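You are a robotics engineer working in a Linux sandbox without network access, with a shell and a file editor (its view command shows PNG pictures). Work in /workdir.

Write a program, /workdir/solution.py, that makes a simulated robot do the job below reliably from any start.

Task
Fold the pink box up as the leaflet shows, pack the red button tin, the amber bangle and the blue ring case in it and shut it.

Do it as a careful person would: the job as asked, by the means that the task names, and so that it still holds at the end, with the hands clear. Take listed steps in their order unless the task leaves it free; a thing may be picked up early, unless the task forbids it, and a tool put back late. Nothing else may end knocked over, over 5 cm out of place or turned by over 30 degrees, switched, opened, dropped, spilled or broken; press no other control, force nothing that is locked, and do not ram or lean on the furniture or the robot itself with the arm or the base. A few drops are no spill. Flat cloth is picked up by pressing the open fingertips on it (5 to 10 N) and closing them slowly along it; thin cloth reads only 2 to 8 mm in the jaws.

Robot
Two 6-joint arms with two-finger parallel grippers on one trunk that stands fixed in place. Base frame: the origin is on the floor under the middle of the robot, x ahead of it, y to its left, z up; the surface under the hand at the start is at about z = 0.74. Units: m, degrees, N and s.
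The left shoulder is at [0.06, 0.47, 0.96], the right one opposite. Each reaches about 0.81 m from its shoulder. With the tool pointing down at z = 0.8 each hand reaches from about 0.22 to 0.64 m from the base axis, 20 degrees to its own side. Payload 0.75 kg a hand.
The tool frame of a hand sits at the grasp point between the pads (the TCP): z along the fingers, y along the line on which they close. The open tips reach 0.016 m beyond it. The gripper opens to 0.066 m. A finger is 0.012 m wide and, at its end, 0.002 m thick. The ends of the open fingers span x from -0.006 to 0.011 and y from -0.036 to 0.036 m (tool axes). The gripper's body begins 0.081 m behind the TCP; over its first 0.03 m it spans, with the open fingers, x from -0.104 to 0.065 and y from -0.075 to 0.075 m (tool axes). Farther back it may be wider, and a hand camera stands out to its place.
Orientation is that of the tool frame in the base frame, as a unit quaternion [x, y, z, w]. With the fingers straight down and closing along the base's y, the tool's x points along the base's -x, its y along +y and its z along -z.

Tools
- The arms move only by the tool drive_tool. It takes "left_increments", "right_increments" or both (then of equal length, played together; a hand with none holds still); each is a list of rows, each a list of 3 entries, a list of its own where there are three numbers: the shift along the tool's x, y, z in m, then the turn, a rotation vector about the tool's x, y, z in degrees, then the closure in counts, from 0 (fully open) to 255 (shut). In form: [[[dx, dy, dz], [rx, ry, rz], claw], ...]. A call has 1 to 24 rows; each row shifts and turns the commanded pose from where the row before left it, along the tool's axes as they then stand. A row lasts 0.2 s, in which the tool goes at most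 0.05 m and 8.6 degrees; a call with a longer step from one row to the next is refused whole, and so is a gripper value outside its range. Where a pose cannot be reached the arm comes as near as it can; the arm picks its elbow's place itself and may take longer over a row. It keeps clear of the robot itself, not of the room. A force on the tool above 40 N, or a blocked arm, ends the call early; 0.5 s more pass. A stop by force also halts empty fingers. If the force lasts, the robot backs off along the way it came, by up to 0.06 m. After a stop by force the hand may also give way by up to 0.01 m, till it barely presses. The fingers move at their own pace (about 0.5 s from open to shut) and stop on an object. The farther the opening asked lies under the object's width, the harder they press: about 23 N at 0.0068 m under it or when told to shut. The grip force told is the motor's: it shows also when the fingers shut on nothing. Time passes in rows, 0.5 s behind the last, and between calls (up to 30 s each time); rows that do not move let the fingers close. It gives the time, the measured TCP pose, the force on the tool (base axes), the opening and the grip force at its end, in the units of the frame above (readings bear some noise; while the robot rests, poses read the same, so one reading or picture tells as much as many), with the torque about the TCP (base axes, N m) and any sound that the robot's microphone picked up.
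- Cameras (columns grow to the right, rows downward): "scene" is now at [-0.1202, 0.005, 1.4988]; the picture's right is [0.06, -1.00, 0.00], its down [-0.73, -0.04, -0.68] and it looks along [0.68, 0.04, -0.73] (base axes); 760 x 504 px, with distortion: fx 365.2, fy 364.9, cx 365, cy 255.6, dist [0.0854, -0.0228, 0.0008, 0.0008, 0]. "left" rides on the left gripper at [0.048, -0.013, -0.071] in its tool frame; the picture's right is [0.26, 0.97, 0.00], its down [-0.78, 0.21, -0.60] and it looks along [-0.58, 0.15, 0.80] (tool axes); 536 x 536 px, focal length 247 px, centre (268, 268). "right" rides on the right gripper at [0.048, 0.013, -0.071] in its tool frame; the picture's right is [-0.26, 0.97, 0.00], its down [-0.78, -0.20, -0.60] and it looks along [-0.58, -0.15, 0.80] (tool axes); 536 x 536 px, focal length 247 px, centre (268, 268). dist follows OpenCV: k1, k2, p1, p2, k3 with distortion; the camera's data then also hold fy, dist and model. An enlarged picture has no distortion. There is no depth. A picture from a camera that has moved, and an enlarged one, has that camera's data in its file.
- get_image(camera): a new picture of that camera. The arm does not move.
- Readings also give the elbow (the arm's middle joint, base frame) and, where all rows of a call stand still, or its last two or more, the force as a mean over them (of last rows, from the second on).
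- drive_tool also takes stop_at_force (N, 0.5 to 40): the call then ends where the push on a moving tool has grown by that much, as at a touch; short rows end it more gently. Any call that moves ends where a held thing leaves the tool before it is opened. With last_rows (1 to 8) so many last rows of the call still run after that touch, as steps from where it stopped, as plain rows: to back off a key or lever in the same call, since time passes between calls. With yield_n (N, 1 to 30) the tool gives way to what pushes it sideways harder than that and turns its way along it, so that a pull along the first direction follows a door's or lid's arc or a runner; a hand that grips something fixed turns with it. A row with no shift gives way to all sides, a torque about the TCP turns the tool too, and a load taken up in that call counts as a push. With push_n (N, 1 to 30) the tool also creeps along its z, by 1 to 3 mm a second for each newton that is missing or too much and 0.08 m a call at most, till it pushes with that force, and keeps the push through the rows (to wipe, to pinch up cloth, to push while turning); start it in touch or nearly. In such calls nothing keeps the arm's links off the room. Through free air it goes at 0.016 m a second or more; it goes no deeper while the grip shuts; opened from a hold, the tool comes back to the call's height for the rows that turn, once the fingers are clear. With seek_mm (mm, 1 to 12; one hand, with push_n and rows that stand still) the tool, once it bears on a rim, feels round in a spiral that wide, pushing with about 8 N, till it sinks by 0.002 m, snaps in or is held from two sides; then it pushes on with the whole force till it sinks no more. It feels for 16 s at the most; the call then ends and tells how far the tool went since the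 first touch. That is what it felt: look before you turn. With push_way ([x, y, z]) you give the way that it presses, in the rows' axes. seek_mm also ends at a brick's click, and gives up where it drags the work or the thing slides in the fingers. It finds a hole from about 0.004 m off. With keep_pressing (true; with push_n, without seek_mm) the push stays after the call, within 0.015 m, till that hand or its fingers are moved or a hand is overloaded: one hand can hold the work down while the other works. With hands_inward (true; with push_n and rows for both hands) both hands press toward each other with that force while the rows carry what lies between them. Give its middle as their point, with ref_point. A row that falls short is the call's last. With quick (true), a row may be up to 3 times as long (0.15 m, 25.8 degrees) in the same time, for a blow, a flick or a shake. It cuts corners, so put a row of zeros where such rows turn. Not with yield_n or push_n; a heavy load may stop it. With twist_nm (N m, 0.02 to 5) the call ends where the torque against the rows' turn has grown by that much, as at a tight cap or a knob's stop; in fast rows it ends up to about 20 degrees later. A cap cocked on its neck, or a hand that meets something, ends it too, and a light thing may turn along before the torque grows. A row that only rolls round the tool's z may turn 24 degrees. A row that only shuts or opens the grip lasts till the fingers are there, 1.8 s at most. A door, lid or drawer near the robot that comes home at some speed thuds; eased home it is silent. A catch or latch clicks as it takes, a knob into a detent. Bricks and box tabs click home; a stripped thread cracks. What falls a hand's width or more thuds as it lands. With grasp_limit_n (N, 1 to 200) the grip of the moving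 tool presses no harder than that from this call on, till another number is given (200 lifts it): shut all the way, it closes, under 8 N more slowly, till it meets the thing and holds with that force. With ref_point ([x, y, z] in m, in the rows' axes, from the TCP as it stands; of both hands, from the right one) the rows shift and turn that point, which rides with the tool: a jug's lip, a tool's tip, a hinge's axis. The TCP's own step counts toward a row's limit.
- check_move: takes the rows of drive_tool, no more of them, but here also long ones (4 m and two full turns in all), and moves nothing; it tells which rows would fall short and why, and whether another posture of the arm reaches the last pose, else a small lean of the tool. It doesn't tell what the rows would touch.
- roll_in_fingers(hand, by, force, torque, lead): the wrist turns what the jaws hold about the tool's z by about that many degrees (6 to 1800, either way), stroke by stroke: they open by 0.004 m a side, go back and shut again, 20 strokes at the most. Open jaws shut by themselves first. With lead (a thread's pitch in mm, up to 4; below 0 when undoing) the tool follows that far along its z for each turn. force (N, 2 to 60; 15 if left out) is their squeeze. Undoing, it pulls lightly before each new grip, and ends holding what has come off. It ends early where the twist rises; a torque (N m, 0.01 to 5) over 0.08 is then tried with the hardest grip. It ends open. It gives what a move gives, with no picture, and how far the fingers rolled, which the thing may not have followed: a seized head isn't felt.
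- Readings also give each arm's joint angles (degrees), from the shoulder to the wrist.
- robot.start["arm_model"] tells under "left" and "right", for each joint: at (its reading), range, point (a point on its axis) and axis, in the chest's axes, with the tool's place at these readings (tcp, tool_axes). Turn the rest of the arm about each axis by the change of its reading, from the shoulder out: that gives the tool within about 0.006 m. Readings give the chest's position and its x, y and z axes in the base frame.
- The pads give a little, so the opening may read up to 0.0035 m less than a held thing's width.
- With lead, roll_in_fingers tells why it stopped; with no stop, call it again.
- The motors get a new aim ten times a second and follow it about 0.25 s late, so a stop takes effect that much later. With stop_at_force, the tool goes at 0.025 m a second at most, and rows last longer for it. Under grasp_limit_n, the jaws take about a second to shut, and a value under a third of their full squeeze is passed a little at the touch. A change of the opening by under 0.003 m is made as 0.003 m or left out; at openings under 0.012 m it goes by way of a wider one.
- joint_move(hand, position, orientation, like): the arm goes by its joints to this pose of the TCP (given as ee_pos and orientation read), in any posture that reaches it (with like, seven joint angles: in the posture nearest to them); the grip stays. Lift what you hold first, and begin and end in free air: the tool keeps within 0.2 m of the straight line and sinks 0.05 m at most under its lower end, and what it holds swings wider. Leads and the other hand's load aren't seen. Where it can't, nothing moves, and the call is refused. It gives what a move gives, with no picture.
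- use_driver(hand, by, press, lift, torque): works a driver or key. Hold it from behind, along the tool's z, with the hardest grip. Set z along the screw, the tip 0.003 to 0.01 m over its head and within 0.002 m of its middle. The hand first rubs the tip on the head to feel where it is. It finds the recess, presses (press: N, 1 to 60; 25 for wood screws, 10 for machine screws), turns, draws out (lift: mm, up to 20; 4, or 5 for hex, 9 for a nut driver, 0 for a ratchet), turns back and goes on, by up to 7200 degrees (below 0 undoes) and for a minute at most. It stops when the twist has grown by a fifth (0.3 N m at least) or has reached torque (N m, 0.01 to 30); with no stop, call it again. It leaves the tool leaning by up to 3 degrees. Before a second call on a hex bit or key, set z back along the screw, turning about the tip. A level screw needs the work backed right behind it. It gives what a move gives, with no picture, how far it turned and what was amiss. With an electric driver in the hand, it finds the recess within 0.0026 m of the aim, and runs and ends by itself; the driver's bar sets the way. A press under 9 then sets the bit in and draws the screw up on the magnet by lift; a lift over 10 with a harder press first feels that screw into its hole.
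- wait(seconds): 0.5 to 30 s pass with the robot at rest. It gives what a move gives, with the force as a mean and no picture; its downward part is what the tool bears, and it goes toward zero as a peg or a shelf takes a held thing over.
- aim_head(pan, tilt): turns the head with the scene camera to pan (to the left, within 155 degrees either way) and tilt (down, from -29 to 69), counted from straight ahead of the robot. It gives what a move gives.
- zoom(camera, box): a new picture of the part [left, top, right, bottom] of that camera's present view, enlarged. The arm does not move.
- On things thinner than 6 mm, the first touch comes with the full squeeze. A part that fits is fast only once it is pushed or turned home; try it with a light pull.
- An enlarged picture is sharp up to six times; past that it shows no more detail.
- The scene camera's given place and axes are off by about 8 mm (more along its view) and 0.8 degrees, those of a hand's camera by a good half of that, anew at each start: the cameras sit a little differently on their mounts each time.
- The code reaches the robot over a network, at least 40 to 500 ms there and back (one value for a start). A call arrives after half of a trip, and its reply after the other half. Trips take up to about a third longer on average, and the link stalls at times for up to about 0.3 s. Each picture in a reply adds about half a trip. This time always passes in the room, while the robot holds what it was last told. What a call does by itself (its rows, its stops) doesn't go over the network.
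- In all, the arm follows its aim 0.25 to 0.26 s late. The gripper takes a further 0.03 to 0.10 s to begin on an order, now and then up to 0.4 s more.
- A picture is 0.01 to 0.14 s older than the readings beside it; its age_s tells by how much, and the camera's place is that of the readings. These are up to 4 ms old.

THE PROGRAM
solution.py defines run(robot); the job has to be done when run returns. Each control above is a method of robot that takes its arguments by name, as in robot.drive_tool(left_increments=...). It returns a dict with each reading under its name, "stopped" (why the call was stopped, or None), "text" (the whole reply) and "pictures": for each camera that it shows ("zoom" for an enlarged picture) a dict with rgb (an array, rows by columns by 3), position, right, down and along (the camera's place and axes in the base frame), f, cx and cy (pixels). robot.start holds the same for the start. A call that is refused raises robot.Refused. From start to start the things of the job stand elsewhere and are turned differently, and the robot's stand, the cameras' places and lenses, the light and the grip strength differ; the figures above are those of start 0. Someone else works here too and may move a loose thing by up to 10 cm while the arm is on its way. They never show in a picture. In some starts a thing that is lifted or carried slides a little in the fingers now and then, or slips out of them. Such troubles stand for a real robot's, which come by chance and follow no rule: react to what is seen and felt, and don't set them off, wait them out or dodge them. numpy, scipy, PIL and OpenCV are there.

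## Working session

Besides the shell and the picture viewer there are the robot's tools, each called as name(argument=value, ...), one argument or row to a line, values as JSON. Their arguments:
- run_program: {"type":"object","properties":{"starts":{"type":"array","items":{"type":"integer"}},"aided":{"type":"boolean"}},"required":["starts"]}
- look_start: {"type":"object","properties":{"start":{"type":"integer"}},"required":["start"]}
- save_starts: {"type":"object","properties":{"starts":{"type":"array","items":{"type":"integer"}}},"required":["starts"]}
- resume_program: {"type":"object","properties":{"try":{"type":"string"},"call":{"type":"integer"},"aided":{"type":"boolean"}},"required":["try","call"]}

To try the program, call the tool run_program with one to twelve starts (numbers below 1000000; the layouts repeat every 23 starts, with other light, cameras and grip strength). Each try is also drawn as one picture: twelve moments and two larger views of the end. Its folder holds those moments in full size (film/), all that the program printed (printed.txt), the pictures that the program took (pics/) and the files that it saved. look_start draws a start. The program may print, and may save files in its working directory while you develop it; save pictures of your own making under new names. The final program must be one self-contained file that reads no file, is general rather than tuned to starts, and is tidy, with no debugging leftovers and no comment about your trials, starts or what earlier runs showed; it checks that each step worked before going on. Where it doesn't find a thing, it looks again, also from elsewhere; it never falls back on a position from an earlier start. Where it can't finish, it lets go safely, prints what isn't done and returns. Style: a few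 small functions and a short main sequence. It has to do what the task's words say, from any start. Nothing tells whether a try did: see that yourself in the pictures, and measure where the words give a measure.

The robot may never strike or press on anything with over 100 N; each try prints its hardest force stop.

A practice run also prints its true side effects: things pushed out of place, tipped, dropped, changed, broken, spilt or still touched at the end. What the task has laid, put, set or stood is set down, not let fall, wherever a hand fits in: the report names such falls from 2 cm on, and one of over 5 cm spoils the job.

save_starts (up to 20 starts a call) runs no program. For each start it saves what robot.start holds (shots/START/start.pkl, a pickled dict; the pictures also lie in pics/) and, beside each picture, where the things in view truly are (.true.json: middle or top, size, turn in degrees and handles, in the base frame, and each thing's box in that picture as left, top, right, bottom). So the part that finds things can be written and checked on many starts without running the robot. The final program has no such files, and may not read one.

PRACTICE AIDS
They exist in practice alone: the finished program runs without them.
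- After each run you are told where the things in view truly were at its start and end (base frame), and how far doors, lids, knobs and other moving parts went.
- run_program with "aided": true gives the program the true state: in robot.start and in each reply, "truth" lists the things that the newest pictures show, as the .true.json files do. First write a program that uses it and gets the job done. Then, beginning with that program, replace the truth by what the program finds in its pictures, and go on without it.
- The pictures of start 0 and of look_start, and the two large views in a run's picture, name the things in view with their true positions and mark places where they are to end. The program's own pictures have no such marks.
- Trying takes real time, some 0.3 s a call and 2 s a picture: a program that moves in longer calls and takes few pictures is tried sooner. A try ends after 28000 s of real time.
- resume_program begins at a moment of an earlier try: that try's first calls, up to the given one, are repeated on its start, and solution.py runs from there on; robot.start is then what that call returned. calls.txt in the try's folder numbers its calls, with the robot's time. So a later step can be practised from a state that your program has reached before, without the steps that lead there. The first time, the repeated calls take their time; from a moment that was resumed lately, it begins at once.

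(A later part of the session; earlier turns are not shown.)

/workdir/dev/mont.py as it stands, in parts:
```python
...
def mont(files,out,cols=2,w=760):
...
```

```bash
cd /workdir; for d in runs/119_*; do echo "$d: [$(cat $d/printed.txt | tr '\n' ' ' | cut -c1-200)] $(ls $d/pics | grep -c png)"; done; ls runs/119_start18/pics | grep png | tail -14; tail -62 runs/119_start18/calls.txt | grep -n -v drive_tool; cat dev/mont.py; cmp solution.py dev/old/final_b.py && echo same
```

```text
runs/119_start103: [] 102
runs/119_start104: [] 113
runs/119_start105: [] 114
runs/119_start106: [] 106
runs/119_start107: [] 108
runs/119_start108: [] 101
runs/119_start109: [] 99
runs/119_start18: [] 100
runs/119_start19: [] 110
runs/119_start20: [] 109
runs/119_start21: [] 99
runs/119_start22: [] 105
828_zoom.png
829_zoom.png
830_zoom.png
831_zoom.png
832_zoom.png
833_zoom.png
834_zoom.png
835_zoom.png
836_zoom.png
851_zoom.png
867_zoom.png
880_zoom.png
883_zoom.png
893_zoom.png
1:765 1841.0 s zoom
2:766 1841.5 s zoom
3:767 1842.1 s zoom
4:768 1842.6 s zoom
5:769 1843.3 s zoom
6:770 1843.8 s zoom
7:771 1845.5 s zoom
22:786 1875.5 s zoom
29:793 1902.2 s wait
37:801 1919.2 s zoom
50:814 1954.6 s zoom
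53:817 1962.2 s zoom
57:821 1976.4 s wait
62:826 1990.0 s zoom
import sys,cv2,numpy as np
def mont(files,out,cols=2,w=760):
    ims=[]
    for f in files:
        im=cv2.imread(f) if isinstance(f,str) else f
        im=cv2.resize(im,(w,int(im.shape[0]*w/im.shape[1])),interpolation=cv2.INTER_AREA)
        if isinstance(f,str): cv2.putText(im,f.split('/')[-1][:-4],(4,14),0,0.5,(0,255,255),1)
        ims.append(im)
    rows=[]
    for i in range(0,len(ims),cols):
        r=ims[i:i+cols]; h=max(x.shape[0] for x in r)
        r=[np.pad(x,((0,h-x.shape[0]),(0,0),(0,0))) for x in r]
        r+= [np.zeros_like(r[0])]*(cols-len(r))
        rows.append(np.hstack(r))
    cv2.imwrite(out,np.vstack(rows))
if __name__=='__main__':
    mont(sys.argv[3:],'/workdir/pics/m.png',int(sys.argv[1]),int(sys.argv[2]))
same
```

```bash
cd /workdir && python3 - <<'E'
import sys,glob,cv2,numpy as np
sys.path.insert(0,'dev')
from mont import mont
def crop(f,tag):
    im=cv2.imread(f); b,g,r=[c.astype(float) for c in cv2.split(cv2.GaussianBlur(im,(0,0),2))]
    m=((r+b-2*g)/((r+g+b)/3+12)>0.25)&(b>0.8*g)&(r>g)
    n,l,st,_=cv2.connectedComponentsWithStats(m.astype(np.uint8)); x,y,w,h,_=st[1+st[1:,4].argmax()]
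    cx,cy=x+w/2,y+h/2; W=max(w,h*1.5)*1.15; 
    M=np.array([[W/420,0,cx-W/2],[0,W/420,cy-W/3]])
    o=cv2.warpAffine(im,M,(420,280),flags=cv2.WARP_INVERSE_MAP|cv2.INTER_AREA)
    cv2.putText(o,tag,(4,16),0,0.55,(0,255,255),1); return o
A,B=[],[]
for s in (103,104,105,106,107,108,109,18,19,20,21,22):
    fs=sorted(glob.glob(f'runs/119_start{s}/pics/*_zoom.png'),key=lambda f:int(f.split('/')[-1].split('_')[0]))
    n=[int(f.split('/')[-1].split('_')[0]) for f in fs]
    i=max(i for i in range(2,len(n)) if n[i]-n[i-2]==2 and n[-1]-n[i]>25)
    A.append(crop(fs[i],f'{s} packed')); B.append(crop(fs[-1],f'{s} end')); print(s,n[i:])
mont(A,'pics/m0.png',3,420); mont(B,'pics/m1.png',3,420)
E
```

```text
103 [858, 869, 884, 897, 900, 910]
104 [954, 963, 979, 992, 995, 1004]
105 [963, 973, 988, 1002, 1005, 1014]
106 [882, 895, 910, 923, 926, 936]
107 [896, 907, 923, 936, 939, 948]
108 [868, 880, 897, 910, 913, 923]
109 [830, 840, 856, 869, 872, 882]
18 [836, 851, 867, 880, 883, 893]
19 [993, 995, 996, 1007, 1023, 1036, 1039, 1049]
20 [906, 916, 932, 946, 949, 958]
21 [848, 858, 873, 887, 890, 899]
22 [893, 904, 921, 934, 937, 946]
```

View /workdir/pics/m0.png

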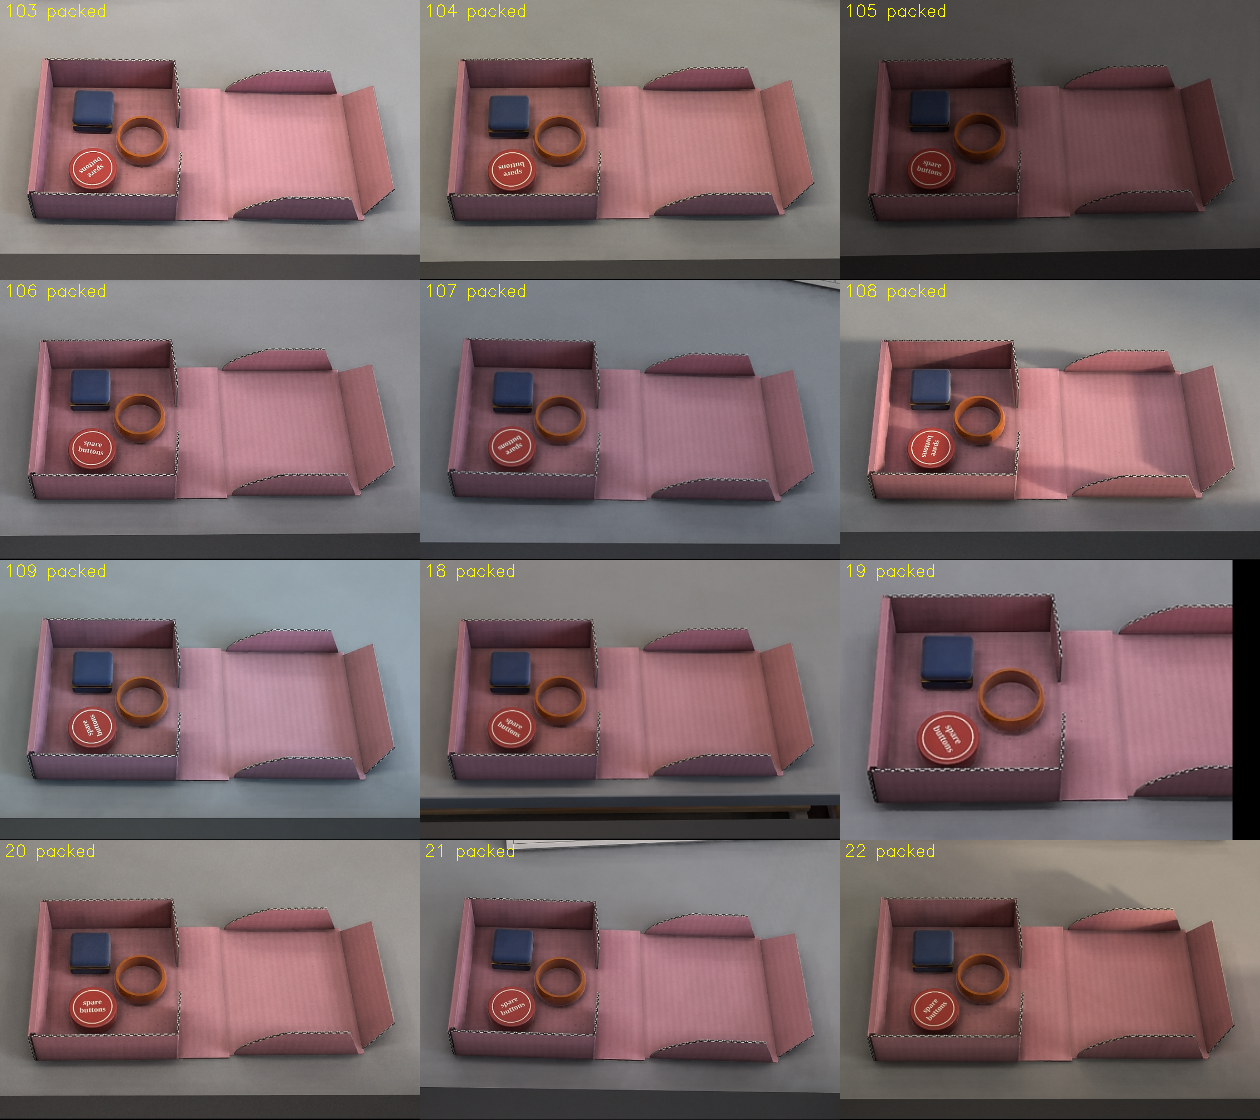

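View /workdir/pics/m1.png

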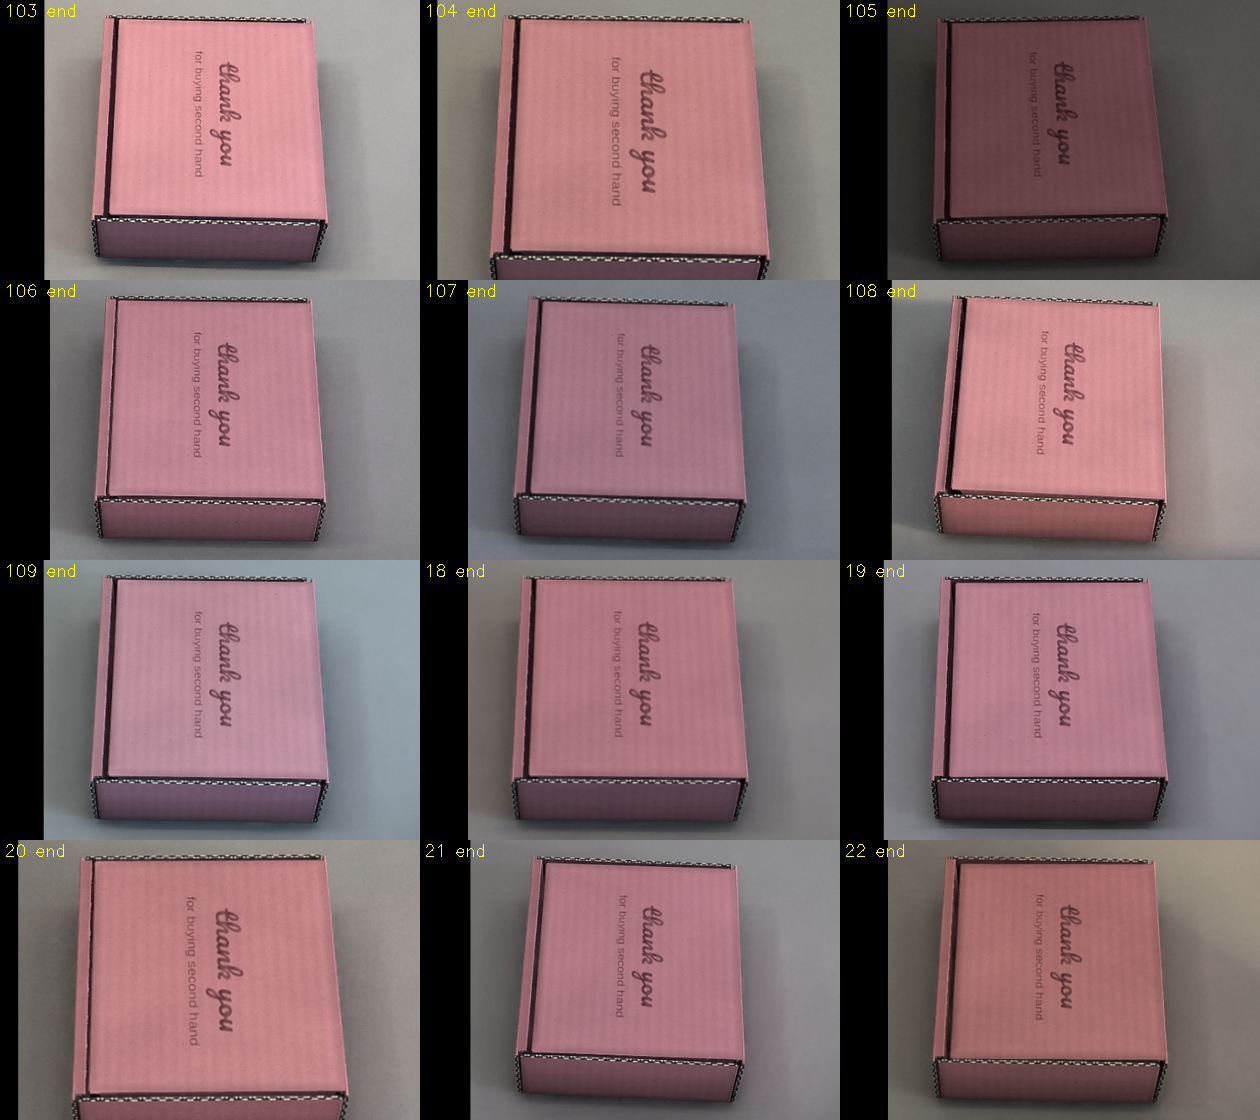

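```bash
cd /workdir && ls runs/119_start19; for d in runs/119_*; do echo "$d $(awk '{$1=$2=$3=""; print}' $d/calls.txt | sort | uniq -c | tr -s ' ' | tr '\n' ';')"; done; grep -l -i -e 'left the tool' -e thud -r runs/119_* --include='*.txt' --include='*.json' | head; echo; for d in runs/118_*; do echo "$d slips $(grep -c 'left the tool' $d/log.txt) picks $(grep -c picked $d/log.txt)"; done; grep -h -B1 -A1 'left the tool' runs/118_*/log.txt | cut -c1-120 | head -20
```

```text
calls.txt
film
film.png
pics
printed.txt
solution.py
runs/119_start103  1 aim_head; 711 drive_tool; 17 get_image; 10 joint_move; 22 wait; 82 zoom;
runs/119_start104  1 aim_head; 794 drive_tool; 19 get_image; 6 joint_move; 26 wait; 91 zoom;
runs/119_start105  1 aim_head; 793 drive_tool; 19 get_image; 13 joint_move; 24 wait; 92 zoom;
runs/119_start106  1 aim_head; 735 drive_tool; 18 get_image; 8 joint_move; 23 wait; 85 zoom;
runs/119_start107  1 aim_head; 736 drive_tool; 19 get_image; 14 joint_move; 25 wait; 86 zoom;
runs/119_start108  1 aim_head; 717 drive_tool; 16 get_image; 16 joint_move; 24 wait; 82 zoom;
runs/119_start109  1 aim_head; 685 drive_tool; 17 get_image; 10 joint_move; 23 wait; 79 zoom;
runs/119_start18  1 aim_head; 695 drive_tool; 18 get_image; 8 joint_move; 25 wait; 79 zoom;
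runs/119_start19  1 aim_head; 833 drive_tool; 16 get_image; 14 joint_move; 26 wait; 91 zoom;
runs/119_start20  1 aim_head; 746 drive_tool; 17 get_image; 16 joint_move; 22 wait; 89 zoom;
runs/119_start21  1 aim_head; 697 drive_tool; 16 get_image; 16 joint_move; 23 wait; 80 zoom;
runs/119_start22  1 aim_head; 741 drive_tool; 19 get_image; 10 joint_move; 23 wait; 83 zoom;

runs/118_start100 slips 5 picks 5
runs/118_start101 slips 1 picks 5
runs/118_start92 slips 6 picks 5
runs/118_start93 slips 4 picks 4
runs/118_start94 slips 6 picks 3
runs/118_start95 slips 3 picks 3
runs/118_start96 slips 7 picks 5
runs/118_start97 slips 4 picks 3
runs/118_start98 slips 3 picks 3
runs/118_start99 slips 3 picks 3
144 wiped x-0 r [ 72.5 -25.5  12.9] F[ 2.  1. 21.] op16/0 far=135 box[-1 -5  1]-1 
   STOP 145 stopped in row 5 (right hand): the held thing left the tool; the commanded pose is now the measured one
145 wiped x-0 r [ 71.4 -25.6  12.3] F[0. 0. 4.] op15/2 fFE=-4.2 fBE=-4.2 box[-1 -5  1]-1 
--
175 held     box[-2 -5  1]-1 
   STOP 176 stopped in row 3 (right hand): the held thing left the tool; the commanded pose is now the measured one
188 measured 259 0.83 0.000 <far 87/88> at[ 323 -156   -6] fFE=-11 far=88 fBE=-11 box[-2 -5  1]-1 
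--
281 wiped x-6 r [-79.1 -23.   11.3] F[-5. -1. 20.] op14/0 near=130 box[-1 -5  1]-0 
   STOP 282 stopped in row 4 (right hand): the held thing left the tool; the commanded pose is now the measured one
282 wiped x-6 r [-79.  -22.9  10.9] F[ 0. -0.  9.] op13/0  box[-1 -5  1]-0 
--
309 wiped x-6 r [-77.2 -25.2   9.7] F[-6. -3. 17.] op12/4 nFE=-3.8 near=138 nBE=-3.8 box[-2 -5  1]-1 
   STOP 311 stopped in row 1 (right hand): the held thing left the tool; the commanded pose is now the measured one
318 hold    l [ 63.3 174.3   1.5] F[-6.  7. 13.] op0/20 nFE=-7.3 near=121 nBE=-7.2 box[ 11 -15   1]-2 
--
664 held     box[ 1 -4  1]-1 
   STOP 665 stopped in row 3 (right hand): the held thing left the tool; the commanded pose is now the measured one
677 measured 439 0.97 0.000 <fW 40/41> at[349 -10  -4] fW=41 box[ 0 -4  1]-0 
--
```

```bash
cd /workdir && for d in runs/*; do [ -f $d/log.txt ] || echo "$d calls $(wc -l < $d/calls.txt) prog $(wc -l < $d/solution.py) [$(head -c 110 $d/printed.txt | tr '\n' ' ')]"; done | grep -v 119_ | cut -c1-170 | tail -32; echo; grep -h -B1 'left the tool' runs/118_*/log.txt | grep -v -e STOP -e '^--' | awk '{print $2}' | sed 's/[0-9.-]*$//' | sort | uniq -c; cmp solution.py runs/119_start22/solution.py && echo "solution.py is the tested file"
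```

```text
runs/002_start0 calls 9 prog 14 [['pink box', 'red button tin', 'pink box inside', 'amber bangle', 'blue ring case', 'pink box front wall', 'pi]
runs/003_start0 calls 31 prog 35 [ r t 3.1 [ 0.3586 -0.2001  0.7985] z [-0.002 -0.004 -1.   ] F [0.0, 0.2, 1.2] op 0.0661 0.1  time_s: 4.8 left_]
runs/104_start12 calls 871 prog 1640 []
runs/104_start13 calls 904 prog 1640 []
runs/104_start14 calls 966 prog 1640 []
runs/104_start15 calls 974 prog 1640 []
runs/104_start16 calls 774 prog 1640 [Stopped because the far wing panel does not stay up. Not done: the wings and the flap, packing, shutting the l]
runs/104_start17 calls 944 prog 1640 []

      9 b
      3 fork
     20 held
     10 wiped
solution.py is the tested file
```

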